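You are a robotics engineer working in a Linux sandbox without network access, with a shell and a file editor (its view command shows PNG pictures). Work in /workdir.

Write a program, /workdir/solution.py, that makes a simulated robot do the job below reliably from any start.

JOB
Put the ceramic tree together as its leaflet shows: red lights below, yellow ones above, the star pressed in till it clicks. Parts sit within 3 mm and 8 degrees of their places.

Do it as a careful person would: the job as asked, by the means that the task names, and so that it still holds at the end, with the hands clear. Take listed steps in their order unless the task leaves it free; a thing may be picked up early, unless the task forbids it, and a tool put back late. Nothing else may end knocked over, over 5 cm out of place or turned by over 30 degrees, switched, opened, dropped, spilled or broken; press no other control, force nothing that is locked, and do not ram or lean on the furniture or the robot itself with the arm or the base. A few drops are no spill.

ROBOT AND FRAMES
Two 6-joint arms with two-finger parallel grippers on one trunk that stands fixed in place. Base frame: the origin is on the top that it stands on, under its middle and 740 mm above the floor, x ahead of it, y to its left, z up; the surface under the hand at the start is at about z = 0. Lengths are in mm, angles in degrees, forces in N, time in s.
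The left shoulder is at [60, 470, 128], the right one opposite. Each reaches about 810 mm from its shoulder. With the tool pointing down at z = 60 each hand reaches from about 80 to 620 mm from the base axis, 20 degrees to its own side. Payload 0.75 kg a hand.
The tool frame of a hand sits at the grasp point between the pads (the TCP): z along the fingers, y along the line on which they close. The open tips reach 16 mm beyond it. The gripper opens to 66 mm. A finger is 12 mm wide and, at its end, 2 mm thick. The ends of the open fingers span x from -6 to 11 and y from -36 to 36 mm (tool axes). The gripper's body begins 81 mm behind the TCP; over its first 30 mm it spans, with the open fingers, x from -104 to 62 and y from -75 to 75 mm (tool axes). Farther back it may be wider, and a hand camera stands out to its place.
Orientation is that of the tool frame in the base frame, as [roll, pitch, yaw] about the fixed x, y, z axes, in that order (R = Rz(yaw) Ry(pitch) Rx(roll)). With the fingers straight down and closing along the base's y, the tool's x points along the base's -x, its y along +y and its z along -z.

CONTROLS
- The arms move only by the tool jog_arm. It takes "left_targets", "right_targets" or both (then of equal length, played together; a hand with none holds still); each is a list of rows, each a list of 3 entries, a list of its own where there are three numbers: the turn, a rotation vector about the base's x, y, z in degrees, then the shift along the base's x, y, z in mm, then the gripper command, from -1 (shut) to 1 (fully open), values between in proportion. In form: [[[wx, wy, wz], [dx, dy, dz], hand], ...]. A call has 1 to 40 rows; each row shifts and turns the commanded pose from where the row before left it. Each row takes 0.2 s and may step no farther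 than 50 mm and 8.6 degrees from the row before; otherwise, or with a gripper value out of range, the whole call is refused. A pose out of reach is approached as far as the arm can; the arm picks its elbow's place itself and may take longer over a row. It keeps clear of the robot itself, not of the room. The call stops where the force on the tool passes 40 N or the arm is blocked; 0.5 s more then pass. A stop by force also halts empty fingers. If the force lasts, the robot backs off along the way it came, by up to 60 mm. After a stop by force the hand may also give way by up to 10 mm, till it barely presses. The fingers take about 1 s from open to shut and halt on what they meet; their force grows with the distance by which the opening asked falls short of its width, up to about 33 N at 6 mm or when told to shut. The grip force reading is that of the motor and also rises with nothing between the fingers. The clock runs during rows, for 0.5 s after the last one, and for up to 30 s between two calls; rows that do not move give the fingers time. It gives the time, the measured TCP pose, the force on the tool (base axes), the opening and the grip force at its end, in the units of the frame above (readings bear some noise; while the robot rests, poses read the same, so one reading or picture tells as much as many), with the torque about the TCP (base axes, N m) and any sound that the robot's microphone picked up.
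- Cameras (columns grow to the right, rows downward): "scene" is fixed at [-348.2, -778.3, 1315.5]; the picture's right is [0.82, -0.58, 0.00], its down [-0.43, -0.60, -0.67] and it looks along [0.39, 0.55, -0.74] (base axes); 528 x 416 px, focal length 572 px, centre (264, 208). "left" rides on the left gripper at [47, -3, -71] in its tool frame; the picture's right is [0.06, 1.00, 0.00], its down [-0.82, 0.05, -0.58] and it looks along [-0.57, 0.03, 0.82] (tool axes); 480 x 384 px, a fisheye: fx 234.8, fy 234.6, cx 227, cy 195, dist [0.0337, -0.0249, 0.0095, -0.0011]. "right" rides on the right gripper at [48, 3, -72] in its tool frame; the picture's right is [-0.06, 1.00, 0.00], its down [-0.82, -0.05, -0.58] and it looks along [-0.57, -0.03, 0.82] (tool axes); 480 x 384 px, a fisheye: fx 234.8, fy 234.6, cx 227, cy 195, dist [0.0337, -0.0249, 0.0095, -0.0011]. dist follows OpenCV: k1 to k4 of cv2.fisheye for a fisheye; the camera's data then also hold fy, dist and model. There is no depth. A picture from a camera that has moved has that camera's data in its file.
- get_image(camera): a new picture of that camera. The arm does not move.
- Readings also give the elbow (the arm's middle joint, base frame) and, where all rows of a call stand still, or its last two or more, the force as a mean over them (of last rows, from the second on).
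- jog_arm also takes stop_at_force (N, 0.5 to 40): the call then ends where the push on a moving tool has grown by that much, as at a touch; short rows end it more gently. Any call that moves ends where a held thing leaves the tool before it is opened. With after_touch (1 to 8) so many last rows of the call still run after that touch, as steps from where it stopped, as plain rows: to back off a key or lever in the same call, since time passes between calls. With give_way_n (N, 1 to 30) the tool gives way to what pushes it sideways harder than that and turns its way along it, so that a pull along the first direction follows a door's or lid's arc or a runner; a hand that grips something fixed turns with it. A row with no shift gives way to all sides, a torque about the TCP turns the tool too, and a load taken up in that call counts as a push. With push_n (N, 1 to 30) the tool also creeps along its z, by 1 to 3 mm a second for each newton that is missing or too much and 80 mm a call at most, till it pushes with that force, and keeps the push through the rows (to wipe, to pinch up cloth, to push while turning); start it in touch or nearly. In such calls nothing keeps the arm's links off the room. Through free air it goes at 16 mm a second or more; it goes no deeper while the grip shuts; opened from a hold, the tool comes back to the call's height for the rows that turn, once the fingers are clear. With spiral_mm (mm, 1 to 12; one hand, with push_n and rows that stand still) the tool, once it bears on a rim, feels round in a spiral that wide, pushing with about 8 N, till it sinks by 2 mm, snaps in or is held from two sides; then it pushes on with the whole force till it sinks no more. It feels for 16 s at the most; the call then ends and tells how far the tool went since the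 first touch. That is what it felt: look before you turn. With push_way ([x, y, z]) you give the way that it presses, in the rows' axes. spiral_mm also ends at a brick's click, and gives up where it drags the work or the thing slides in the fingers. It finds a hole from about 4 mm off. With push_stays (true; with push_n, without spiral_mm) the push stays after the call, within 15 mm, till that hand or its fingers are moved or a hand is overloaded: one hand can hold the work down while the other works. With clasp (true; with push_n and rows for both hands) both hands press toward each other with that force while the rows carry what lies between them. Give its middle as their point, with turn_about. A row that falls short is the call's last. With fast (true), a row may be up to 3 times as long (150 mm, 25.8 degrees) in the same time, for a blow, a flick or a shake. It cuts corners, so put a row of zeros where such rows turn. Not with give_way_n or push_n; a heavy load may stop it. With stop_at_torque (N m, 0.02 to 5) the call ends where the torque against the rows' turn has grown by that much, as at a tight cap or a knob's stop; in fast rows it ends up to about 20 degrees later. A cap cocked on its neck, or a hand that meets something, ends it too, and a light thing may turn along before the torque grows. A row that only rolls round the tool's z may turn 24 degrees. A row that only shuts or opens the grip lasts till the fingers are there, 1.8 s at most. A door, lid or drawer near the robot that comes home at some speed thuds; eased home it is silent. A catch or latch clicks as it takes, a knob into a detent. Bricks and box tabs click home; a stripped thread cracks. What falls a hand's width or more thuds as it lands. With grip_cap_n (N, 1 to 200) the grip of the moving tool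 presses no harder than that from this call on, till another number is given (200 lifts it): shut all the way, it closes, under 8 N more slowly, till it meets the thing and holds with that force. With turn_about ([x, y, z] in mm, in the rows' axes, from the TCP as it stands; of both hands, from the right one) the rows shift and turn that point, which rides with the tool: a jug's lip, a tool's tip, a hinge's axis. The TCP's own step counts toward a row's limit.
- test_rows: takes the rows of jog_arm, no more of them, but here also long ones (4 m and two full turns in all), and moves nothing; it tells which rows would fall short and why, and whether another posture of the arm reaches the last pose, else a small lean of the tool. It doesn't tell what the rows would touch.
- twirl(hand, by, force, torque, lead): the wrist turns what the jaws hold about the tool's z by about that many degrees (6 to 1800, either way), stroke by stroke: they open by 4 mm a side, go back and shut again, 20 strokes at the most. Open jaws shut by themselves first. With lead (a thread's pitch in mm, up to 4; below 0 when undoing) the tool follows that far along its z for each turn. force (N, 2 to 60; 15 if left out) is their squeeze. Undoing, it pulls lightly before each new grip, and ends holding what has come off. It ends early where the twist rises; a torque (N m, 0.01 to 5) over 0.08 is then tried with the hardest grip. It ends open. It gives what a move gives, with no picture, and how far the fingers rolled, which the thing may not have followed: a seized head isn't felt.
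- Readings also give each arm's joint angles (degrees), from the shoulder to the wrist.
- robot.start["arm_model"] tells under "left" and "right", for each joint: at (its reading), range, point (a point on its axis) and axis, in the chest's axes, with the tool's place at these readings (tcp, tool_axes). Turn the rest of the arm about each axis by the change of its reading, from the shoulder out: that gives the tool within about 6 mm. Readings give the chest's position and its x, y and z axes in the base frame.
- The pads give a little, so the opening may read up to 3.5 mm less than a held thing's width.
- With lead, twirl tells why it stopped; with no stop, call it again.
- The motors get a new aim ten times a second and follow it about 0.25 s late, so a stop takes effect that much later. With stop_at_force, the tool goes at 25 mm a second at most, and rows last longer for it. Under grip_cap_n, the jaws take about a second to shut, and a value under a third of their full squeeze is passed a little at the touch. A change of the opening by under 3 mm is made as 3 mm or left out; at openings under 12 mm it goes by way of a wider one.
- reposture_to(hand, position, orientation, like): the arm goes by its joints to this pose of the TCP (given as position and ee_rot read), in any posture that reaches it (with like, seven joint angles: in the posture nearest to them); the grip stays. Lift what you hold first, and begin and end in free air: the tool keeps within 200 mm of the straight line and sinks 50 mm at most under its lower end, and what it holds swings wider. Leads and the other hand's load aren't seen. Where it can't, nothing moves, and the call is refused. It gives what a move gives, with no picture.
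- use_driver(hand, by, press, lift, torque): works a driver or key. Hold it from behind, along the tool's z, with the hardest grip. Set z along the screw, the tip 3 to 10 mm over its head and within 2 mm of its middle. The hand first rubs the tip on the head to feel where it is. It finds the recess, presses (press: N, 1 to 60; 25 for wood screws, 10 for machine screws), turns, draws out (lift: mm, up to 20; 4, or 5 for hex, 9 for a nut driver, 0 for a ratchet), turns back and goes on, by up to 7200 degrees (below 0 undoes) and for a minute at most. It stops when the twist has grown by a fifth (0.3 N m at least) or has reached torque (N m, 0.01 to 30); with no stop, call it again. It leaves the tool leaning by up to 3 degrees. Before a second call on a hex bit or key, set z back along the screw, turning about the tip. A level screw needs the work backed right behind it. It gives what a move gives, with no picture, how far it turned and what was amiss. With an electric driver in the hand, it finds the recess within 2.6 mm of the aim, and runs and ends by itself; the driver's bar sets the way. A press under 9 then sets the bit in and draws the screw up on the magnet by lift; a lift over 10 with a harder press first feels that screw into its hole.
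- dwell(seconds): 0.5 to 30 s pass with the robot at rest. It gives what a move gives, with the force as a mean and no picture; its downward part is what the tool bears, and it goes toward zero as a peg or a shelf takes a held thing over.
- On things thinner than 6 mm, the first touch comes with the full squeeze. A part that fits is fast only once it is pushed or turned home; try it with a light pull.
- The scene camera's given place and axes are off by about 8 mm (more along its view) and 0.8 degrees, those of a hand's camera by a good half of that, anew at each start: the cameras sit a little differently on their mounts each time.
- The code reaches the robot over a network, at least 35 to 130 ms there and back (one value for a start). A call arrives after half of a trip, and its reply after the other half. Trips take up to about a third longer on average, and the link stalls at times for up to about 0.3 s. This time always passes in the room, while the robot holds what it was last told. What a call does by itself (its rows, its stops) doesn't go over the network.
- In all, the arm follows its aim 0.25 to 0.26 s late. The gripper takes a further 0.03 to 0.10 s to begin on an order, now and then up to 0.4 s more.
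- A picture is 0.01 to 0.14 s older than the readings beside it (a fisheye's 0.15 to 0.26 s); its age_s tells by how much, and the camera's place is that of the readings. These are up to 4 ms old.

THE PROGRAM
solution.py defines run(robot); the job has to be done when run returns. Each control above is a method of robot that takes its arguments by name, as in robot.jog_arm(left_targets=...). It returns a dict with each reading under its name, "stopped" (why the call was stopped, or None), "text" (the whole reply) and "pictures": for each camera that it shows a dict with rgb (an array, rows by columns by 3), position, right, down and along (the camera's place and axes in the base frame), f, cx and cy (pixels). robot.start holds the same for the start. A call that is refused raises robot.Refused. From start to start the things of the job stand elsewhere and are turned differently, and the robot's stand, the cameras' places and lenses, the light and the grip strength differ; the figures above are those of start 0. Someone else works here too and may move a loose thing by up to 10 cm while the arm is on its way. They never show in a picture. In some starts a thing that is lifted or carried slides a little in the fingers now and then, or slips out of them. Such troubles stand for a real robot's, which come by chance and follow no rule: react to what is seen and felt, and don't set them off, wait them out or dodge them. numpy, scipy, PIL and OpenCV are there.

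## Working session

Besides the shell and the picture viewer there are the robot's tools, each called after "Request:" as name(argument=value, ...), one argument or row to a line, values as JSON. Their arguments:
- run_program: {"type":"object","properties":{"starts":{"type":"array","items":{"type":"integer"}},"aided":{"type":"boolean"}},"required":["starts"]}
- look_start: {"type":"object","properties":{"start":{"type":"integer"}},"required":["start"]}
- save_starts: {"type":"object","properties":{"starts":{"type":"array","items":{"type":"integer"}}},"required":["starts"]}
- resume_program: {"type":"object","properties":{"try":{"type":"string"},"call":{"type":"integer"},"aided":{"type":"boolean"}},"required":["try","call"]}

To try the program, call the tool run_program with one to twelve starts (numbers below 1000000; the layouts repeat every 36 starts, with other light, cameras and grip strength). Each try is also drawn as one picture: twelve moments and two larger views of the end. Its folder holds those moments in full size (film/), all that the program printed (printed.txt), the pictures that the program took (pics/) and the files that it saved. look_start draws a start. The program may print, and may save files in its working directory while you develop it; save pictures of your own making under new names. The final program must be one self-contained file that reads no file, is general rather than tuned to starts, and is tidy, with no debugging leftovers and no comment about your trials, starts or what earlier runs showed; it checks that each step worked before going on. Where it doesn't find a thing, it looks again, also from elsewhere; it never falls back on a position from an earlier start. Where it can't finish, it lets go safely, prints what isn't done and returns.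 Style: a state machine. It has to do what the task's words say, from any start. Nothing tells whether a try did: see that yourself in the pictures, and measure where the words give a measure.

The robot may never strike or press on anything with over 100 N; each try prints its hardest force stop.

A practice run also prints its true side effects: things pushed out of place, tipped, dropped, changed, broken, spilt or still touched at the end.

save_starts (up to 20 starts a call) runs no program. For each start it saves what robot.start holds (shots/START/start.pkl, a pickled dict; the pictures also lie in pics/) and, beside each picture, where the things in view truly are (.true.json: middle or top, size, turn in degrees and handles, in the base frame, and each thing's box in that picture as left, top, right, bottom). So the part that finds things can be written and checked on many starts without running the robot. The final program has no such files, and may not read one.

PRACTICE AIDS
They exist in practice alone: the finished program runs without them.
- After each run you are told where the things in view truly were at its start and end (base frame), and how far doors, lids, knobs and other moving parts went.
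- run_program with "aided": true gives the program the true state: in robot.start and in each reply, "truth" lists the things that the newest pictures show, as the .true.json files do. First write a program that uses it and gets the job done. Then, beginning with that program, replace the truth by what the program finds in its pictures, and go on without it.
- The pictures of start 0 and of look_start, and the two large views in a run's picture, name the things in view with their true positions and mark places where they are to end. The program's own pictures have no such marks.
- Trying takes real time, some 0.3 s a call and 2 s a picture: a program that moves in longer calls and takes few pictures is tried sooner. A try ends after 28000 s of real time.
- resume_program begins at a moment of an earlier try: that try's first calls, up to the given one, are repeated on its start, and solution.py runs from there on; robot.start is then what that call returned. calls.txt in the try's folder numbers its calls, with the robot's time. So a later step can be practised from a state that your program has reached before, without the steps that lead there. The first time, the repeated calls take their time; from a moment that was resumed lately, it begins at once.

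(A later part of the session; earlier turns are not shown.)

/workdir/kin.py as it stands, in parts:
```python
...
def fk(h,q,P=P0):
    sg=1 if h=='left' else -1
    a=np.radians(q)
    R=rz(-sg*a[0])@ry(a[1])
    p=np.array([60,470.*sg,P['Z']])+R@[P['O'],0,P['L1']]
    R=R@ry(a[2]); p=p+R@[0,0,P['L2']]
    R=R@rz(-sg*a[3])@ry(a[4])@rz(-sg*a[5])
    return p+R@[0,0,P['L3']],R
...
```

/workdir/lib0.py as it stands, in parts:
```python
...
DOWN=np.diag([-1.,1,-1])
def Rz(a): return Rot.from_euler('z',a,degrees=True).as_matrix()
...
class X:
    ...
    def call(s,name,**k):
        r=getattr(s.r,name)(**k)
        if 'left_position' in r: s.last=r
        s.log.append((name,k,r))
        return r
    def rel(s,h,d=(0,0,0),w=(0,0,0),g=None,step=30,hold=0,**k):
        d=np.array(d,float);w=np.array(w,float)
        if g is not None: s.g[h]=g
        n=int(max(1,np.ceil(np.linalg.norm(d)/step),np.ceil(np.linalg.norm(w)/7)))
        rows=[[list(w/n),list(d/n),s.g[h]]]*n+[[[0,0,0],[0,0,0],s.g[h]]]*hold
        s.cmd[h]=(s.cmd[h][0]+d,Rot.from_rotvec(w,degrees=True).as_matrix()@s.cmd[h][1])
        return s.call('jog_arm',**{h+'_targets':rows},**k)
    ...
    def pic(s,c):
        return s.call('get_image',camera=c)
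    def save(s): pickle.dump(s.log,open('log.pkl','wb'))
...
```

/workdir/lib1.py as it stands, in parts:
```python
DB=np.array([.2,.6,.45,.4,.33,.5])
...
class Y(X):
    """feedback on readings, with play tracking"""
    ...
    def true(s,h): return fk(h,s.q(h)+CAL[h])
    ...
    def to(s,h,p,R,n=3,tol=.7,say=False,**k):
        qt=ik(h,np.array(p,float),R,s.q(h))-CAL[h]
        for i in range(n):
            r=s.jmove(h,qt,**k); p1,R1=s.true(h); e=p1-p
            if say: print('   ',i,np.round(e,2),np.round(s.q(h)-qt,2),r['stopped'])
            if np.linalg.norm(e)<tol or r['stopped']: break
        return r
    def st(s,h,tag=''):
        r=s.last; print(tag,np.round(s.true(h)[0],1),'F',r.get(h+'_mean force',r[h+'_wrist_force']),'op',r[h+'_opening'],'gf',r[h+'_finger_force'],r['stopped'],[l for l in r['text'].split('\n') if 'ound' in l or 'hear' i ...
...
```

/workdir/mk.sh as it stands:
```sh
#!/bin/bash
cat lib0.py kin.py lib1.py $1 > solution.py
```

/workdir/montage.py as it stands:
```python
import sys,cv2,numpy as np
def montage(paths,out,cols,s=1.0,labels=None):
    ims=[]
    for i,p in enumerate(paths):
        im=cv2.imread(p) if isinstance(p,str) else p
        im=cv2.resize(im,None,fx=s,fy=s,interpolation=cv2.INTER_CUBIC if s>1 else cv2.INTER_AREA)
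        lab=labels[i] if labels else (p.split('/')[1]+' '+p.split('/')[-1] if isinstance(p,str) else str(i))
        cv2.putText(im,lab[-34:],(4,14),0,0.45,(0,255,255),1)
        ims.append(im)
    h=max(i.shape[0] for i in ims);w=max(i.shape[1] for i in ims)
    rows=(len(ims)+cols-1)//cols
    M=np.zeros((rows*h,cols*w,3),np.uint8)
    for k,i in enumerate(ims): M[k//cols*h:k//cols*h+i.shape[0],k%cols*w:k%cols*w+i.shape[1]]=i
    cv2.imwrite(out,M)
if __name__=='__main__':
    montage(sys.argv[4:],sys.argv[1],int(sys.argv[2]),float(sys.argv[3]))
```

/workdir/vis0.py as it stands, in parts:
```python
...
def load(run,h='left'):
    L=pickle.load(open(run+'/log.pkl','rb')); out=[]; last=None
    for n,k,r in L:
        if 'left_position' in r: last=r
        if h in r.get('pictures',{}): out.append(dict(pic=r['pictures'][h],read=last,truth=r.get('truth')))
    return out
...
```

View /workdir/tmp/a.png

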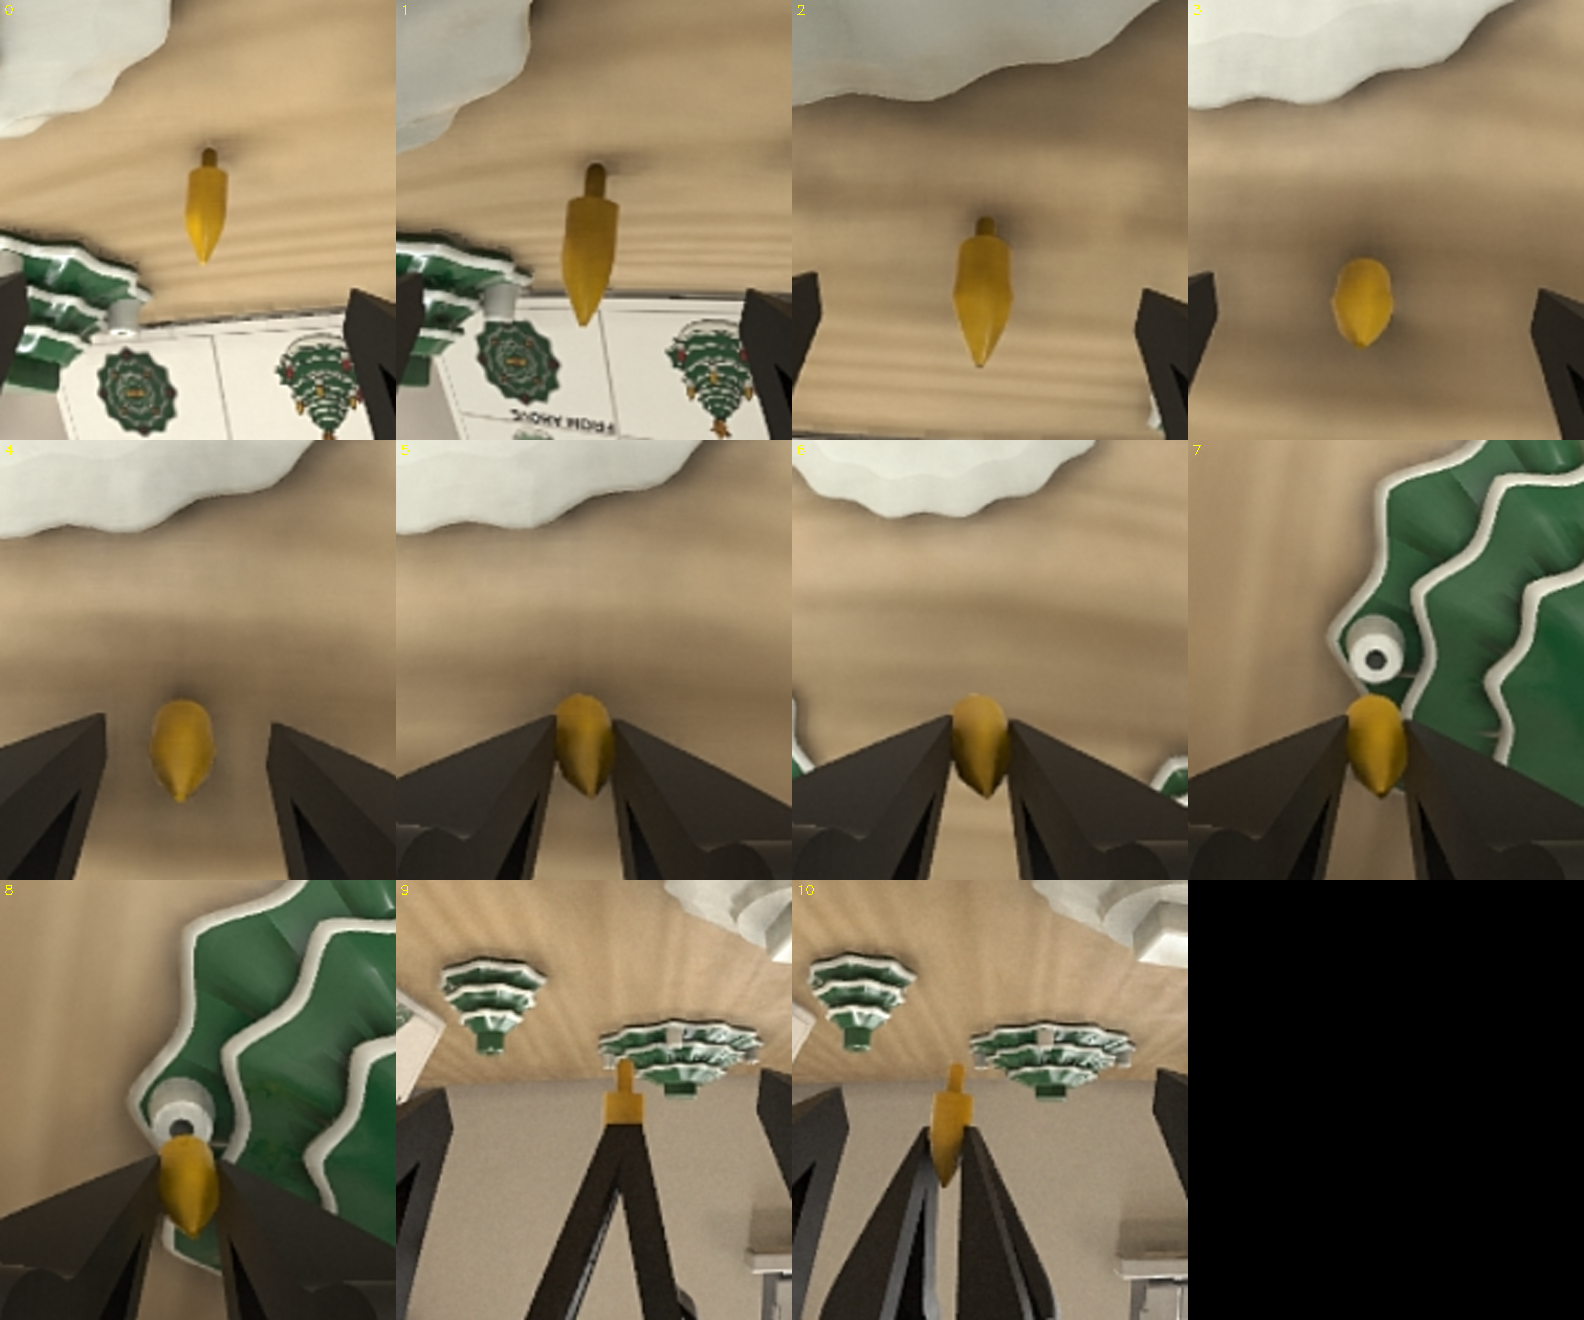

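```bash
cd /workdir; cat >> lib1.py <<'E'
    def jcmd(s,h,dc,hold=2,**k):
        """shift the joint command by dc"""
        q=s.q(h); p0,R0=fk(h,q+s.play[h]); p1,R1=fk(h,q+s.play[h]+dc)
        r=s.rel(h,p1-p0,Rot.from_matrix(R1@R0.T).as_rotvec(degrees=True),hold=hold,**k)
        s.play[h]=s.play[h]+dc-(s.q(h)-q)
        return r
    def tip(s,h,t):
        p,R=s.true(h); return p+R@t
E
cat > e4.py <<'E'
def run(robot):
    np.set_printoptions(precision=2,suppress=True,linewidth=200)
    x=Y(robot); h='left'; rng=np.random.default_rng(0)
    try:
        x.rel('right',(0,-150,0))
        c=np.array([370.,239,0]); R=DOWN
        x.to(h,c+R@[-4.5,0,-80],R,n=2,g=0); x.pic(h)
        x.to(h,c+R@[-4.5,0,-29],R,n=5); x.pic(h)
        p,Rg=x.true(h); t=Rg.T@(c-p); print('tip',t); t[1]=0
        x.rel(h,g=-1,hold=6); x.st(h,'grip'); x.pic(h)
        x.to(h,c+R@[-4.5,0,-130],R,n=1); x.pic(h); x.tr('yellow')
        s=np.array([386.4,573.6,27]); R=Rz(7+90)@DOWN
        x.to(h,s+[0,0,80]-R@t,R,n=1)
        x.to(h,s+[0,0,25]-R@t,R,n=3); x.pic(h)
        for i in range(30):
            o=rng.uniform(-2,2,2)
            x.to(h,s+[*o,6]-R@t,R,n=2); 
            if i<6: x.pic(h)
            d=-x.play[h].copy(); d[1]=DB[1]*.5-x.play[h][1]; x.jcmd(h,d)
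            tr=[x.tip(h,t)-s]
            for k in range(6):
                x.jcmd(h,np.array([0,.45,0,0,0,0])); tr.append(x.tip(h,t)-s)
            print(i,' '.join(str(np.round(a,1)) for a in tr),x.last['left_mean force'],x.last['left_opening'])
            if i<6: x.pic(h)
            x.jcmd(h,np.array([0,-4.2,0,0,0,0])); x.play[h]=np.clip(x.play[h],-DB,DB)
        x.pic(h); x.tr('yellow'); x.tr('large')
    finally:
        x.save()
E
./mk.sh e4.py
```

```text
(no output)
```

Request:
run_program(
  starts=[25],
  aided=true,
)

```text
start 25: the program ran to its end; ended at 389 s after 333 calls; force stops 0; side effects: tree yellow is still touched; picture: runs/011_start25/film.png
truly, at the start (base frame, mm): tree base middle [262.0, 217.0, 26.0], turned -100.0 degrees; large tree tier middle [308.0, 564.0, 33.0], turned 97.0 degrees; red peg light middle [190.0, 387.0, 19.0], turned -90.0 degrees; red peg light middle [335.0, 19.0, 19.0], turned -21.0 degrees; red peg light middle [318.0, -52.0, 19.0], turned 114.0 degrees; red peg light middle [407.0, -7.0, 19.0], turned 124.0 degrees; medium tree tier middle [433.0, 100.0, 31.0], turned 101.0 degrees; yellow peg light middle [303.0, 76.0, 19.0], turned -78.0 degrees; yellow peg light middle [101.0, -48.0, 19.0], turned 44.0 degrees; yellow peg light middle [370.0, 239.0, 19.0], turned 22.0 degrees; yellow peg light middle [261.0, -102.0, 19.0], turned 167.0 degrees; small tree tier middle [454.0, 347.0, 30.0], turned 174.0 degrees; star middle [128.0, -132.0, 6.0], turned 141.0 degrees; peg block middle [240.0, 25.0, 8.0], turned -90.0 degrees; tree leaflet middle [624.0, 230.0, 133.0], turned -90.0 degrees; long brown ray middle [329.0, -216.0, 14.0], turned 90.0 degrees
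truly, at the end (base frame, mm): tree base middle [262.0, 217.0, 26.0], turned -100.0 degrees; large tree tier middle [303.0, 563.0, 33.0], turned 97.0 degrees; red peg light middle [190.0, 387.0, 19.0], turned -90.0 degrees; red peg light middle [335.0, 19.0, 19.0], turned -21.0 degrees; red peg light middle [318.0, -52.0, 19.0], turned 114.0 degrees; red peg light middle [407.0, -7.0, 19.0], turned 124.0 degrees; medium tree tier middle [433.0, 100.0, 31.0], turned 101.0 degrees; yellow peg light middle [303.0, 76.0, 19.0], turned -78.0 degrees; yellow peg light middle [101.0, -48.0, 19.0], turned 44.0 degrees; yellow peg light middle [385.0, 575.0, 58.0], turned 121.0 degrees; yellow peg light middle [261.0, -102.0, 19.0], turned 167.0 degrees; small tree tier middle [454.0, 347.0, 30.0], turned 174.0 degrees; star middle [128.0, -132.0, 6.0], turned 141.0 degrees; long brown ray middle [329.0, -216.0, 14.0], turned 90.0 degrees; short teal ray middle [376.0, -230.0, 14.0], turned 90.0 degrees; ray rest middle [350.0, -225.0, 5.0], turned -90.0 degrees
6 0.1 6.2] [1.7 0.4 4.5] [ 0.4 -0.2  1.2] [ 0.1 -0.3 -0.1] [ 0.2 -0.3 -0.2] [ 0.4 -0.2 -0.2] [-5.37, -1.48, 15.0] 10.8
16 [-1.2  0.2  7.3] [-1.3  0.1  6.7] [-1.4  0.5  4.5] [-2.2 -0.3  1.6] [-3.1 -0.4 -1.5] [-4.2 -0.8 -4.8] [-4.  -0.6 -5.7] [-1.36, -0.3, 1.56] 10.8
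17 [ 0.7 -0.5  6.7] [ 1.2 -0.4  6.7] [ 0.5 -0.5  3.4] [-0.7 -1.   0.8] [-1.  -1.1  0.1] [-0.9 -1.  -0. ] [-0.7 -1.1 -0.1] [-4.77, -1.55, 14.89] 10.8
18 [0.5 1.6 5.6] [-0.1  2.8  4.4] [-0.2  3.   3.4] [-1.1  2.4 -0.2] [-1.   2.5 -0.4] [-0.9  2.5 -0.5] [-0.8  2.6 -0.6] [-4.34, -1.29, 17.44] 10.8
19 [0.1 0.1 5.8] [0.4 0.1 5.1] [0.8 0.4 3.9] [0.1 0.  1.5] [-0.6 -0.  -0.1] [-0.6 -0.  -0.3] [-0.5 -0.  -0.3] [-4.91, -1.28, 15.88] 10.8
20 [-3.1  1.4  4.8] [-3.3  2.6  4.2] [-3.3  2.3  1.5] [-3.5  2.2 -0.1] [-3.5  2.2 -0.2] [-3.4  2.3 -0.3] [-3.2  2.3 -0.4] [-5.75, -1.61, 17.26] 10.8
21 [-0.7  0.4  5.4] [-1.1  0.3  4.5] [-1.8  0.1  2.4] [-1.6  0.2  0.5] [-2.6 -0.4 -2.3] [-3.5 -0.8 -5.4] [-4.  -0.9 -8.2] [-1.15, -0.36, 1.06] 10.8
22 [-0.7  1.9  5.4] [-0.8  1.9  5.2] [-1.8  1.7  2.1] [-2.7  1.4 -0.3] [-2.6  1.4 -0.5] [-2.4  1.5 -0.6] [-2.1  1.5 -0.4] [-3.91, -1.34, 17.38] 10.8
23 [-2.1  2.   7.1] [-2.4  2.   5.8] [-2.7  2.1  3.7] [-3.6  1.5  1. ] [-2.7  2.1 -0.1] [-2.8  2.1 -0.3] [-2.8  2.1 -0.3] [-1.45, -0.46, 11.82] 10.8
24 [-3.4  1.9  5. ] [-3.4  1.7  3.8] [-4.4  1.7  1.1] [-4.5  1.5 -0.2] [-4.4  1.5 -0.3] [-4.3  1.6 -0.4] [-4.1  1.6 -0.5] [-4.62, -1.44, 17.27] 10.8
25 [1.5 0.2 6. ] [1.2 0.2 5.5] [ 0.  -0.3  2.1] [-0.  -0.3  0.6] [ 0.4 -0.5 -0.2] [ 0.5 -0.5 -0.3] [ 0.7 -0.4 -0.4] [-7.0, -2.43, 18.23] 10.8
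26 [-0.9 -0.9  5.3] [-0.  -0.7  5.1] [-1.3 -0.9  2. ] [-1.5 -0.9  0.2] [-2.7 -0.6 -3.2] [-3.4 -1.  -5.9] [-3.6 -1.  -7.7] [-0.25, -0.34, 1.71] 10.8
27 [-1.8 -1.7  5.5] [-1.  -1.7  4.9] [-2.4 -2.   1.7] [-2.3 -2.   0.2] [-3.1 -1.7 -2.6] [-3.8 -2.2 -4.9] [-4.5 -2.5 -7.6] [-0.74, 0.17, 1.11] 10.8
28 [0.1 3.4 5.7] [-0.2  3.3  4.6] [-0.6  3.2  3.5] [-1.1  3.   0.6] [-1.5  2.9 -0.2] [-1.5  3.  -0.3] [-1.3  2.9 -0.5] [-4.05, -0.85, 15.41] 10.8
29 [-2.2 -0.5  5.9] [-2.5 -1.1  5.9] [-2.5 -1.   4.5] [-3.5 -1.5  0.6] [-3.8 -1.7 -0.9] [-4.  -2.2 -3.7] [-4.5 -2.4 -5.1] [-0.58, -0.4, 0.96] 10.8
  truth yellow peg light [303.0, 76.0, 19.0] -78.0 0 [0.0, 38.0]
  truth yellow peg light [101.0, -48.0, 19.0] 44.0 0 [0.0, 38.0]
  truth yellow peg light [385.0, 575.0, 58.0] 121.0 1 [39.0, 77.0]
  truth yellow peg light [261.0, -102.0, 19.0] 167.0 0 [0.0, 38.0]
  truth large tree tier [303.0, 563.0, 33.0] 97.0 0 [0.0, 65.0]
```

```bash
cd /workdir; R=$(ls -d runs/* | tail -1); head -12 $R/printed.txt
```

```text
tip [ 3.98  0.96 28.34]
grip [374.5 237.3  28.9] F [1.72, -1.22, -0.49] op 10.8 gf 32.8 None []
  truth yellow peg light [303.0, 76.0, 19.0] -78.0 0 [0.0, 38.0]
  truth yellow peg light [101.0, -48.0, 19.0] 44.0 0 [0.0, 38.0]
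  truth yellow peg light [369.0, 240.0, 119.0] 22.0 2 [100.0, 138.0]
  truth yellow peg light [261.0, -102.0, 19.0] 167.0 0 [0.0, 38.0]
0 [-0.6  0.8  5.2] [0.1 0.9 4.7] [-1.8  0.5  1.1] [-1.3  0.8  0.2] [-1.3  0.7  0.1] [-1.1  0.8 -0.1] [-1.   0.7 -0.1] [-4.07, -0.65, 16.37] 10.8
1 [-3.9 -2.   5.4] [-4.2 -1.7  4.6] [-5.1 -2.5  1.9] [-4.5 -2.2  0.6] [-4.7 -2.3  0. ] [-4.7 -2.3 -0.1] [-4.6 -2.3 -0.2] [-4.15, -1.29, 16.32] 10.8
2 [3.  3.9 6.7] [2.7 3.8 6.3] [2.1 3.7 3.3] [1.2 3.2 0.8] [ 1.6  3.2 -0.1] [ 1.7  3.2 -0.2] [ 1.8  3.2 -0.3] [-4.11, -1.55, 15.33] 10.8
3 [-0.8  1.7  4.9] [-1.   1.6  4.6] [-1.4  1.3  1.4] [-2.1  1.   0.1] [-2.1  1.   0. ] [-2.   1.  -0.2] [-1.8  1.1 -0.2] [-4.96, -1.82, 19.15] 10.8
4 [-1.2  3.1  7.4] [-1.2  3.1  7. ] [-2.4  2.5  3.7] [-2.4  2.7  1.9] [-2.   2.7  0.4] [-2.2  2.5 -0.1] [-2.3  2.6 -0.1] [-3.83, -1.18, 15.26] 10.8
5 [ 0.9 -0.4  7.4] [ 0.3 -0.7  6.1] [ 0.2 -0.7  5.2] [-0.9 -1.   1.2] [-0.9 -1.2  0.1] [-0.8 -1.3  0. ] [-0.7 -1.3 -0.2] [-5.12, -1.54, 14.53] 10.8
```

```bash
cd /workdir; R=$(ls -d runs/* | tail -1); sed -n 13,23p $R/printed.txt; python - $R <<'E'
import sys
from vis0 import *
from montage import montage
V=load(sys.argv[1])
print(len(V))
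ims=[np.ascontiguousarray(v['pic']['rgb'][70:200,170:290,::-1]) for v in [V[i] for i in (2,3,5,6,7,8,9,10,11,13,17,18)]]
montage(ims,'tmp/a.png',6,2.6)
E
```

```text
6 [ 1.6 -1.6  6.7] [ 1.4 -1.4  5.8] [ 2.2 -1.2  4.6] [ 1.2 -1.6  1.7] [ 0.6 -1.8 -1.1] [ 0.1 -2.  -3. ] [-2.  -2.5 -7.6] [-1.58, -0.59, 0.56] 10.8
7 [ 0.  -1.6  5. ] [-0.  -1.6  3.7] [-0.2 -1.7  2.2] [-1.2 -1.8 -1.5] [-1.8 -2.  -4.1] [-1.9 -1.9 -5.1] [-2.6 -2.1 -7.8] [0.3, -0.3, 2.07] 10.8
8 [2.1 0.3 6.3] [1.6 1.2 5.8] [1.5 0.8 3.5] [0.9 0.8 0.3] [ 0.8  0.8 -0.1] [ 0.9  0.9 -0.2] [ 1.2  0.6 -0.2] [-5.2, -1.48, 15.65] 10.8
9 [-1.6 -1.4  6.3] [-1.5 -1.4  5.5] [-2.1 -1.5  3.7] [-2.3 -1.5  1.7] [-3.  -1.9 -0.2] [-3.8 -2.5 -4.6] [-4.5 -2.3 -6.7] [-1.44, -1.09, 0.69] 10.8
10 [-0.7 -2.3  6.3] [-0.8 -2.3  5.8] [-1.2 -2.8  2.8] [-2.2 -3.  -0. ] [-1.9 -2.8 -0.1] [-1.8 -2.9 -0.2] [-1.8 -2.8 -0.3] [-3.89, -1.78, 13.6] 10.8
11 [1.2 1.4 5.9] [1.3 1.5 5.5] [0.  0.8 1.9] [0.5 1.3 1.3] [ 0.1  1.1 -0.1] [ 0.2  1.  -0.2] [ 0.2  1.1 -0.3] [-4.32, -1.69, 15.37] 10.8
12 [-1.3 -0.5  6. ] [-0.4 -0.3  5.3] [-1.6 -0.7  3.2] [-2.6 -1.1  0.6] [-2.7 -1.  -1. ] [-3.9 -1.4 -4.7] [-4.1 -1.3 -7.4] [-1.44, -0.28, 0.74] 10.8
13 [1.2 3.2 6.3] [1.4 3.2 4.9] [0.4 2.9 2.6] [1.  3.  1.3] [0.3 2.8 0.1] [ 0.3  2.8 -0. ] [ 0.5  2.8 -0.2] [-6.56, -2.13, 16.74] 10.8
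14 [-0.6 -0.9  5.9] [-1.  -1.1  4.5] [-1.3 -1.1  2. ] [-1.2 -1.  -0. ] [-1.  -0.9 -0.2] [-0.8 -0.9 -0.2] [-0.7 -0.8 -0.3] [-7.2, -3.34, 18.64] 10.8
15 [1.3 0.  6.2] [1.6 0.1 6.2] [1.7 0.4 4.5] [ 0.4 -0.2  1.2] [ 0.1 -0.3 -0.1] [ 0.2 -0.3 -0.2] [ 0.4 -0.2 -0.2] [-5.37, -1.48, 15.0] 10.8
16 [-1.2  0.2  7.3] [-1.3  0.1  6.7] [-1.4  0.5  4.5] [-2.2 -0.3  1.6] [-3.1 -0.4 -1.5] [-4.2 -0.8 -4.8] [-4.  -0.6 -5.7] [-1.36, -0.3, 1.56] 10.8
19
```

View /workdir/tmp/a.png

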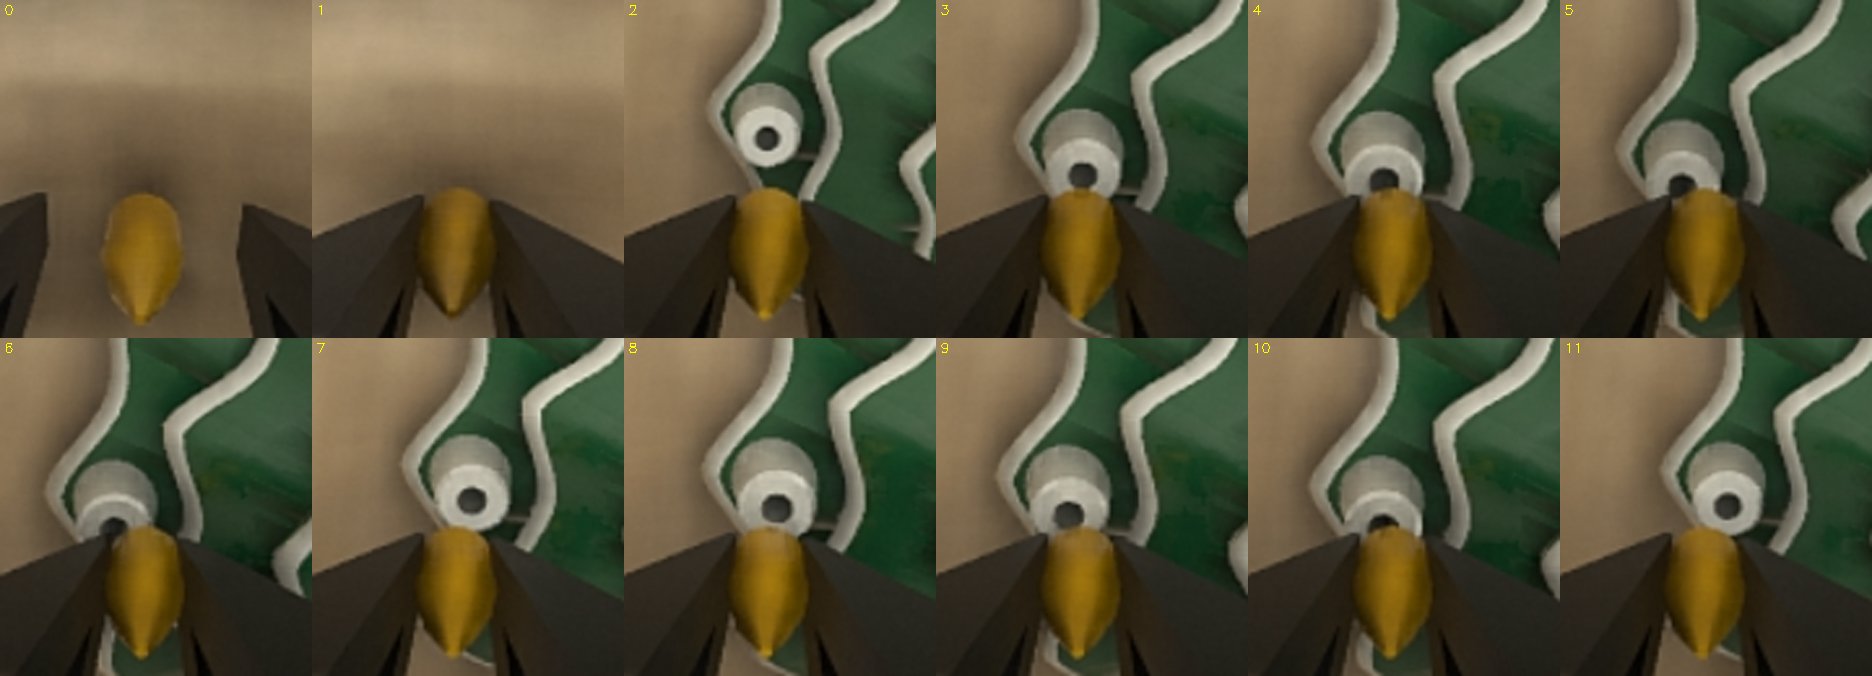

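```bash
cd /workdir; cat > e5.py <<'E'
def extra(r): return [l for l in r['text'].split('\n') if not l.startswith(('left','right','chest','clock','stops so'))]
def run(robot):
    np.set_printoptions(precision=2,suppress=True,linewidth=200)
    x=Y(robot); h='left'; rng=np.random.default_rng(0)
    def truth(n):
        return [t for t in x.pic('scene')['truth']+x.pic(h)['truth'] if n in t['name']]
    try:
        x.rel('right',(0,-150,0))
        R=Rz(-83)@DOWN; c=np.array([308.,564,0])
        x.to(h,c+R@[-4.5,0,-200],R,n=1); x.to(h,c+R@[-4.5,0,-110],R,n=2)
        x.to(h,c+R@[-4.5,0,-69],R,n=4); p,Rg=x.true(h); t=Rg.T@(c-p); t[1]=0; print(t)
        x.rel(h,g=-1,hold=6); x.to(h,c+R@[-4.5,0,-150],R,n=1)
        R=Rz(-100)@DOWN; s=np.array([262.,217,51])
        x.to(h,s+[0,0,30]-R@t,R,n=2)
        for i,o in enumerate([(0,0),(2,0),(0,2),(-2,0),(0,-2),(3,3),(-3,-3),(0,0)]):
            x.to(h,s+[*o,12]-R@t,R,n=2)
            x.to(h,s+[*o,3]-R@t,R,n=3); a=x.tip(h,t)-s; c0=x.last['clock']
            r=x.call('jog_arm',left_targets=[[[0,0,0],[0,0,0],-1]]*2,push_n=8,spiral_mm=5)
            print(i,a,x.tip(h,t)-s,round(r['clock']-c0,1),r['left_wrist_force'],r['left_ee_rot'],extra(r))
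            x.play[h]*=0
            if i<7: x.rel(h,(0,0,25),hold=2)
            b=truth('base')
            if b: s[:2]=b[0]['centre'][:2]; print('   base',b[0]['centre'],b[0]['yaw'])
        x.rel(h,g=1,hold=5); x.rel(h,(0,0,70),hold=2); x.tr('tree')
        b=truth('large')[0]; a=np.radians(b['yaw']-90); s=np.array([b['centre'][0]+79*np.cos(a),b['centre'][1]+79*np.sin(a),b['foot_top_z'][0]+27])
        c=np.array([190.,387,0]); R=Rz(-30)@DOWN
        x.to(h,c+R@[-4.5,0,-180],R,n=1,g=0); x.to(h,c+R@[-4.5,0,-70],R,n=2)
        x.to(h,c+R@[-4.5,0,-29],R,n=5)
        p,Rg=x.true(h); t=Rg.T@(c-p); print('tip',t); t[1]=0
        x.rel(h,g=-1,hold=6); x.st(h,'grip')
        x.to(h,c+R@[-4.5,0,-170],R,n=1); R=Rz(b['yaw']-90+180-180)@DOWN
        x.to(h,s+[0,0,80]-R@t,R,n=1); x.to(h,s+[0,0,25]-R@t,R,n=3); x.pic(h)
        for i,o in enumerate([(0,0),(2,0),(0,2),(-2,0),(0,-2),(2,2),(-2,-2),(0,0)]):
            x.to(h,s+[*o,12]-R@t,R,n=2)
            x.to(h,s+[*o,3]-R@t,R,n=3); a=x.tip(h,t)-s; c0=x.last['clock']
            r=x.call('jog_arm',left_targets=[[[0,0,0],[0,0,0],-1]]*2,push_n=6,spiral_mm=4)
            print(i,a,x.tip(h,t)-s,round(r['clock']-c0,1),r['left_wrist_force'],r['left_ee_rot'],extra(r))
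            x.play[h]*=0; x.pic(h); x.tr('large'); x.tr('red')
            if i<7: x.rel(h,(0,0,22),hold=2)
        x.rel(h,g=-.3,hold=5); x.rel(h,(0,0,70),hold=2); x.tr('red'); x.pic(h)
    finally:
        x.save()
E
./mk.sh e5.py
```

```text
(no output)
```

Request:
run_program(
  starts=[25],
  aided=true,
)

```text
start 25: the program ran to its end; ended at 349 s after 181 calls; force stops 0; side effects: none; picture: runs/012_start25/film.png
truly, at the start (base frame, mm): tree base middle [262.0, 217.0, 26.0], turned -100.0 degrees; large tree tier middle [308.0, 564.0, 33.0], turned 97.0 degrees; red peg light middle [190.0, 387.0, 19.0], turned -90.0 degrees; red peg light middle [335.0, 19.0, 19.0], turned -21.0 degrees; red peg light middle [318.0, -52.0, 19.0], turned 114.0 degrees; red peg light middle [407.0, -7.0, 19.0], turned 124.0 degrees; medium tree tier middle [433.0, 100.0, 31.0], turned 101.0 degrees; yellow peg light middle [303.0, 76.0, 19.0], turned -78.0 degrees; yellow peg light middle [101.0, -48.0, 19.0], turned 44.0 degrees; yellow peg light middle [370.0, 239.0, 19.0], turned 22.0 degrees; yellow peg light middle [261.0, -102.0, 19.0], turned 167.0 degrees; small tree tier middle [454.0, 347.0, 30.0], turned 174.0 degrees; star middle [128.0, -132.0, 6.0], turned 141.0 degrees; peg block middle [240.0, 25.0, 8.0], turned -90.0 degrees; tree leaflet middle [624.0, 230.0, 133.0], turned -90.0 degrees; long brown ray middle [329.0, -216.0, 14.0], turned 90.0 degrees
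truly, at the end (base frame, mm): tree base middle [258.0, 230.0, 26.0], turned -98.0 degrees; large tree tier middle [291.0, 224.0, 71.0], turned 78.0 degrees; red peg light middle [390.0, 240.0, 6.0], turned 83.0 degrees; red peg light middle [335.0, 19.0, 19.0], turned -21.0 degrees; red peg light middle [318.0, -52.0, 19.0], turned 114.0 degrees; red peg light middle [407.0, -7.0, 19.0], turned 124.0 degrees; medium tree tier middle [433.0, 100.0, 31.0], turned 101.0 degrees; yellow peg light middle [303.0, 76.0, 19.0], turned -78.0 degrees; yellow peg light middle [101.0, -48.0, 19.0], turned 44.0 degrees; yellow peg light middle [381.0, 265.0, 6.0], turned -12.0 degrees; yellow peg light middle [261.0, -102.0, 19.0], turned 167.0 degrees; small tree tier middle [454.0, 347.0, 30.0], turned 174.0 degrees; star middle [128.0, -132.0, 6.0], turned 141.0 degrees; long brown ray middle [329.0, -216.0, 14.0], turned 90.0 degrees; short teal ray middle [376.0, -230.0, 14.0], turned 90.0 degrees; ray rest middle [350.0, -225.0, 5.0], turned -90.0 degrees
, -0.5, -14.4]', 'stopped in row 2 (left hand): it sank and bears again, or is held from two sides; the commanded pose is now the measured one']
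  truth large tree tier [291.0, 224.0, 71.0] 78.0 28 [0.0, 141.0]
  truth red peg light [347.0, 215.0, 42.0] -67.0 5 [23.0, 62.0]
  truth red peg light [335.0, 19.0, 19.0] -21.0 0 [0.0, 38.0]
  truth red peg light [318.0, -52.0, 19.0] 114.0 0 [0.0, 38.0]
  truth red peg light [407.0, -7.0, 19.0] 124.0 0 [0.0, 38.0]
5 [2.81 1.97 3.15] [ 13.51   2.   -39.  ] 7.1 [0.5, -1.4, 2.8] [-179.7, 1.1, 170.3] ['the left tool went since the first touch: [5.0, 0.7, -11.9]', 'stopped in row 2 (left hand): it sank and bears again, or is held from two sides; the commanded pose is now the measured one']
  truth large tree tier [291.0, 225.0, 71.0] 79.0 28 [-2.0, 144.0]
  truth red peg light [347.0, 222.0, 43.0] -68.0 5 [23.0, 62.0]
  truth red peg light [335.0, 19.0, 19.0] -21.0 0 [0.0, 38.0]
  truth red peg light [318.0, -52.0, 19.0] 114.0 0 [0.0, 38.0]
  truth red peg light [407.0, -7.0, 19.0] 124.0 0 [0.0, 38.0]
6 [-0.61 -3.93  3.94] [ 10.26  -9.5  -35.24] 6.5 [1.2, -0.1, 0.4] [-179.0, 2.3, 169.9] ['the left tool went since the first touch: [4.2, -0.1, -10.2]', 'stopped in row 2 (left hand): it sank and bears again, or is held from two sides; the commanded pose is now the measured one']
  truth large tree tier [291.0, 224.0, 71.0] 78.0 28 [0.0, 141.0]
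  truth red peg light [343.0, 211.0, 47.0] -69.0 5 [27.0, 66.0]
  truth red peg light [335.0, 19.0, 19.0] -21.0 0 [0.0, 38.0]
  truth red peg light [318.0, -52.0, 19.0] 114.0 0 [0.0, 38.0]
  truth red peg light [407.0, -7.0, 19.0] 124.0 0 [0.0, 38.0]
7 [ 0.89 -0.4   1.93] [ 13.5   -0.06 -38.93] 7.3 [1.4, -0.9, 3.5] [-179.9, 1.5, 170.7] ['the left tool went since the first touch: [6.6, 0.6, -15.6]', 'stopped in row 2 (left hand): it sank and bears again, or is held from two sides; the commanded pose is now the measured one']
  truth large tree tier [291.0, 224.0, 71.0] 78.0 28 [-1.0, 142.0]
  truth red peg light [346.0, 220.0, 43.0] -68.0 5 [23.0, 62.0]
  truth red peg light [335.0, 19.0, 19.0] -21.0 0 [0.0, 38.0]
  truth red peg light [318.0, -52.0, 19.0] 114.0 0 [0.0, 38.0]
  truth red peg light [407.0, -7.0, 19.0] 124.0 0 [0.0, 38.0]
  truth red peg light [390.0, 240.0, 6.0] 83.0 89 [-2.0, 14.0]
  truth red peg light [335.0, 19.0, 19.0] -21.0 0 [0.0, 38.0]
  truth red peg light [318.0, -52.0, 19.0] 114.0 0 [0.0, 38.0]
  truth red peg light [407.0, -7.0, 19.0] 124.0 0 [0.0, 38.0]
```

```bash
cd /workdir; R=$(ls -d runs/* | tail -1); grep -v "19.0\] " $R/printed.txt | cut -c1-420
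```

```text
[ 4.83  0.   69.34]
0 [ 0.81 -0.11  2.2 ] [  2.01  -1.27 -14.35] 5.2 [-0.8, 0.7, -0.4] [-179.4, 0.1, 77.7] ['the left tool went since the first touch: [-0.8, 2.1, -13.6]', 'stopped in row 2 (left hand): it sank and bears again, or is held from two sides; the commanded pose is now the measured one']
   base [262.0, 217.0, 26.0] -100.0
1 [ 2.79 -0.12  3.82] [  0.26   2.91 -15.03] 18.4 [-2.8, -0.4, 7.1] [-179.9, -0.4, 78.3] ['the left tool went since the first touch: [-1.1, 3.8, -0.6]']
   base [260.0, 220.0, 26.0] -99.0
2 [2.59 1.56 2.72] [  2.18   0.53 -15.34] 8.5 [1.4, -2.0, 3.2] [179.3, -0.4, 78.6] ['the left tool went since the first touch: [-3.5, 2.8, -15.2]', 'stopped in row 2 (left hand): it sank and bears again, or is held from two sides; the commanded pose is now the measured one']
   base [260.0, 221.0, 26.0] -99.0
3 [-1.19  1.21  2.92] [  1.52  -0.98 -15.08] 6.0 [0.6, -1.4, 3.1] [179.2, 0.4, 77.3] ['the left tool went since the first touch: [-1.2, 4.4, -14.3]', 'stopped in row 2 (left hand): it sank and bears again, or is held from two sides; the commanded pose is now the measured one']
   base [259.0, 222.0, 26.0] -100.0
4 [ 0.16 -2.21  2.91] [  2.07  -3.08 -13.98] 14.9 [1.3, -1.5, 2.4] [-180.0, 0.5, 78.4] ['the left tool went since the first touch: [-1.1, 3.8, -12.7]', 'stopped in row 2 (left hand): it sank and bears again, or is held from two sides; the commanded pose is now the measured one']
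   base [258.0, 223.0, 26.0] -99.0
5 [4.94 3.57 3.09] [  1.99  -0.94 -15.06] 8.3 [1.7, -1.5, 3.1] [178.6, 0.0, 77.7] ['the left tool went since the first touch: [-5.2, -2.8, -15.5]', 'stopped in row 2 (left hand): it sank and bears again, or is held from two sides; the commanded pose is now the measured one']
   base [257.0, 224.0, 26.0] -100.0
6 [-3.71 -3.23  2.79] [  1.54  -1.18 -15.6 ] 7.8 [1.7, -0.9, 2.8] [178.8, 1.0, 77.6] ['the left tool went since the first touch: [2.9, 5.7, -14.1]', 'stopped in row 2 (left hand): it sank and bears again, or is held from two sides; the commanded pose is now the measured one']
   base [256.0, 226.0, 26.0] -100.0
7 [1.33 1.47 2.21] [  0.04   5.22 -15.93] 18.5 [-0.3, -5.4, 1.5] [-179.6, -0.6, 79.9] ['the left tool went since the first touch: [-0.7, 6.1, -1.0]']
   base [254.0, 230.0, 26.0] -98.0
  truth tree base [254.0, 230.0, 26.0] -98.0 0 [0.0, 51.0]
  truth large tree tier [255.0, 230.0, 69.0] 82.0 0 [36.0, 101.0]
  truth medium tree tier [433.0, 100.0, 31.0] 101.0 0 [0.0, 61.0]
  truth small tree tier [454.0, 347.0, 30.0] 174.0 0 [0.0, 60.0]
tip [ 4.83  0.24 28.49]
grip [193.7 384.7  28.2] F [0.37, -0.3, 2.25] op 10.8 gf 32.9 None []
0 [-0.24 -0.19  1.15] [  5.13   1.81 -27.9 ] 5.6 [0.1, -0.9, 2.9] [180.0, -2.0, 170.1] ['the left tool went since the first touch: [5.7, 3.3, -16.8]', 'stopped in row 2 (left hand): it sank and bears again, or is held from two sides; the commanded pose is now the measured one']
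  truth large tree tier [269.0, 229.0, 80.0] 85.0 24 [11.0, 150.0]
  truth red peg light [339.0, 222.0, 54.0] -68.0 9 [34.0, 74.0]
1 [ 1.24 -0.07  2.98] [  4.09   2.45 -38.8 ] 8.1 [2.3, -1.0, -0.2] [179.6, -2.4, 171.8] ['the left tool went since the first touch: [2.9, 3.3, -36.0]', 'stopped in row 2 (left hand): it sank and bears again, or is held from two sides; the commanded pose is now the measured one']
  truth large tree tier [287.0, 217.0, 79.0] 83.0 38 [-11.0, 170.0]
2 [-0.43  2.98  2.47] [ 10.21  -5.63 -39.72] 16.4 [2.4, -1.7, 1.8] [-179.8, 0.2, 172.0] ['the left tool went since the first touch: [5.3, -5.5, -7.0]', 'stopped in row 2 (left hand): it sank and bears again, or is held from two sides; the commanded pose is now the measured one']
  truth large tree tier [291.0, 213.0, 76.0] 87.0 35 [-10.0, 162.0]
3 [-2.04 -0.26  4.06] [ 10.66 -10.48 -38.43] 20.5 [-4.0, 5.1, 9.6] [-179.8, 0.4, 173.7] ['the left tool went since the first touch: [3.7, -8.5, -2.6]']
  truth large tree tier [291.0, 217.0, 76.0] 74.0 34 [-12.0, 164.0]
  truth red peg light [344.0, 209.0, 43.0] -65.0 6 [24.0, 63.0]
4 [-0.8  -0.91  2.46] [ 13.48  -4.39 -39.33] 7.5 [0.1, -0.2, 3.4] [179.9, 1.5, 171.1] ['the left tool went since the first touch: [6.0, -0.5, -14.4]', 'stopped in row 2 (left hand): it sank and bears again, or is held from two sides; the commanded pose is now the measured one']
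  truth large tree tier [291.0, 224.0, 71.0] 78.0 28 [0.0, 141.0]
  truth red peg light [347.0, 215.0, 42.0] -67.0 5 [23.0, 62.0]
5 [2.81 1.97 3.15] [ 13.51   2.   -39.  ] 7.1 [0.5, -1.4, 2.8] [-179.7, 1.1, 170.3] ['the left tool went since the first touch: [5.0, 0.7, -11.9]', 'stopped in row 2 (left hand): it sank and bears again, or is held from two sides; the commanded pose is now the measured one']
  truth large tree tier [291.0, 225.0, 71.0] 79.0 28 [-2.0, 144.0]
  truth red peg light [347.0, 222.0, 43.0] -68.0 5 [23.0, 62.0]
6 [-0.61 -3.93  3.94] [ 10.26  -9.5  -35.24] 6.5 [1.2, -0.1, 0.4] [-179.0, 2.3, 169.9] ['the left tool went since the first touch: [4.2, -0.1, -10.2]', 'stopped in row 2 (left hand): it sank and bears again, or is held from two sides; the commanded pose is now the measured one']
  truth large tree tier [291.0, 224.0, 71.0] 78.0 28 [0.0, 141.0]
  truth red peg light [343.0, 211.0, 47.0] -69.0 5 [27.0, 66.0]
7 [ 0.89 -0.4   1.93] [ 13.5   -0.06 -38.93] 7.3 [1.4, -0.9, 3.5] [-179.9, 1.5, 170.7] ['the left tool went since the first touch: [6.6, 0.6, -15.6]', 'stopped in row 2 (left hand): it sank and bears again, or is held from two sides; the commanded pose is now the measured one']
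  truth large tree tier [291.0, 224.0, 71.0] 78.0 28 [-1.0, 142.0]
  truth red peg light [346.0, 220.0, 43.0] -68.0 5 [23.0, 62.0]
  truth red peg light [390.0, 240.0, 6.0] 83.0 89 [-2.0, 14.0]
```

```bash
cd /workdir; cat > e6.py <<'E'
def run(robot):
    np.set_printoptions(precision=2,suppress=True,linewidth=220)
    x=Y(robot); h='left'
    x.rel('right',(0,-150,0))
    x.to(h,[400,470,120],DOWN,n=2); x.jcmd(h,-x.play[h])
    Z=[[0,0,0],[0,0,0],1]
    def test(name,mk,n=12,**k):
        out=[]
        for i in range(n):
            r=x.call('jog_arm',left_targets=mk(i),**k); out.append(np.r_[r['left_position'],r['left_mean force'],r['left_moment']])
        out=np.array(out); out[:,:3]-=out[0,:3]
        print(name); print(out[:,:6].T)
    test('still',lambda i:[Z]*6)
    test('tiny',lambda i:[[[0,0,0],[.01*(-1)**i,0,0],1]]+[Z]*6)
    test('0.5',lambda i:[[[0,0,0],[.5,0,0],1],[[0,0,0],[-.5,0,0],1]]+[Z]*6)
    test('rot',lambda i:[[[0,0,.05*(-1)**i],[0,0,0],1]]+[Z]*6)
    test('ramp y .3',lambda i:[[[0,0,0],[0,.3,0],1]]+[Z]*4,n=20)
    test('ramp y 1',lambda i:[[[0,0,0],[0,1,0],1]]+[Z]*4,n=16)
    test('ramp z .5',lambda i:[[[0,0,0],[0,0,-.5],1]]+[Z]*4,n=24)
    x.save()
E
./mk.sh e6.py
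```

```text
(no output)
```

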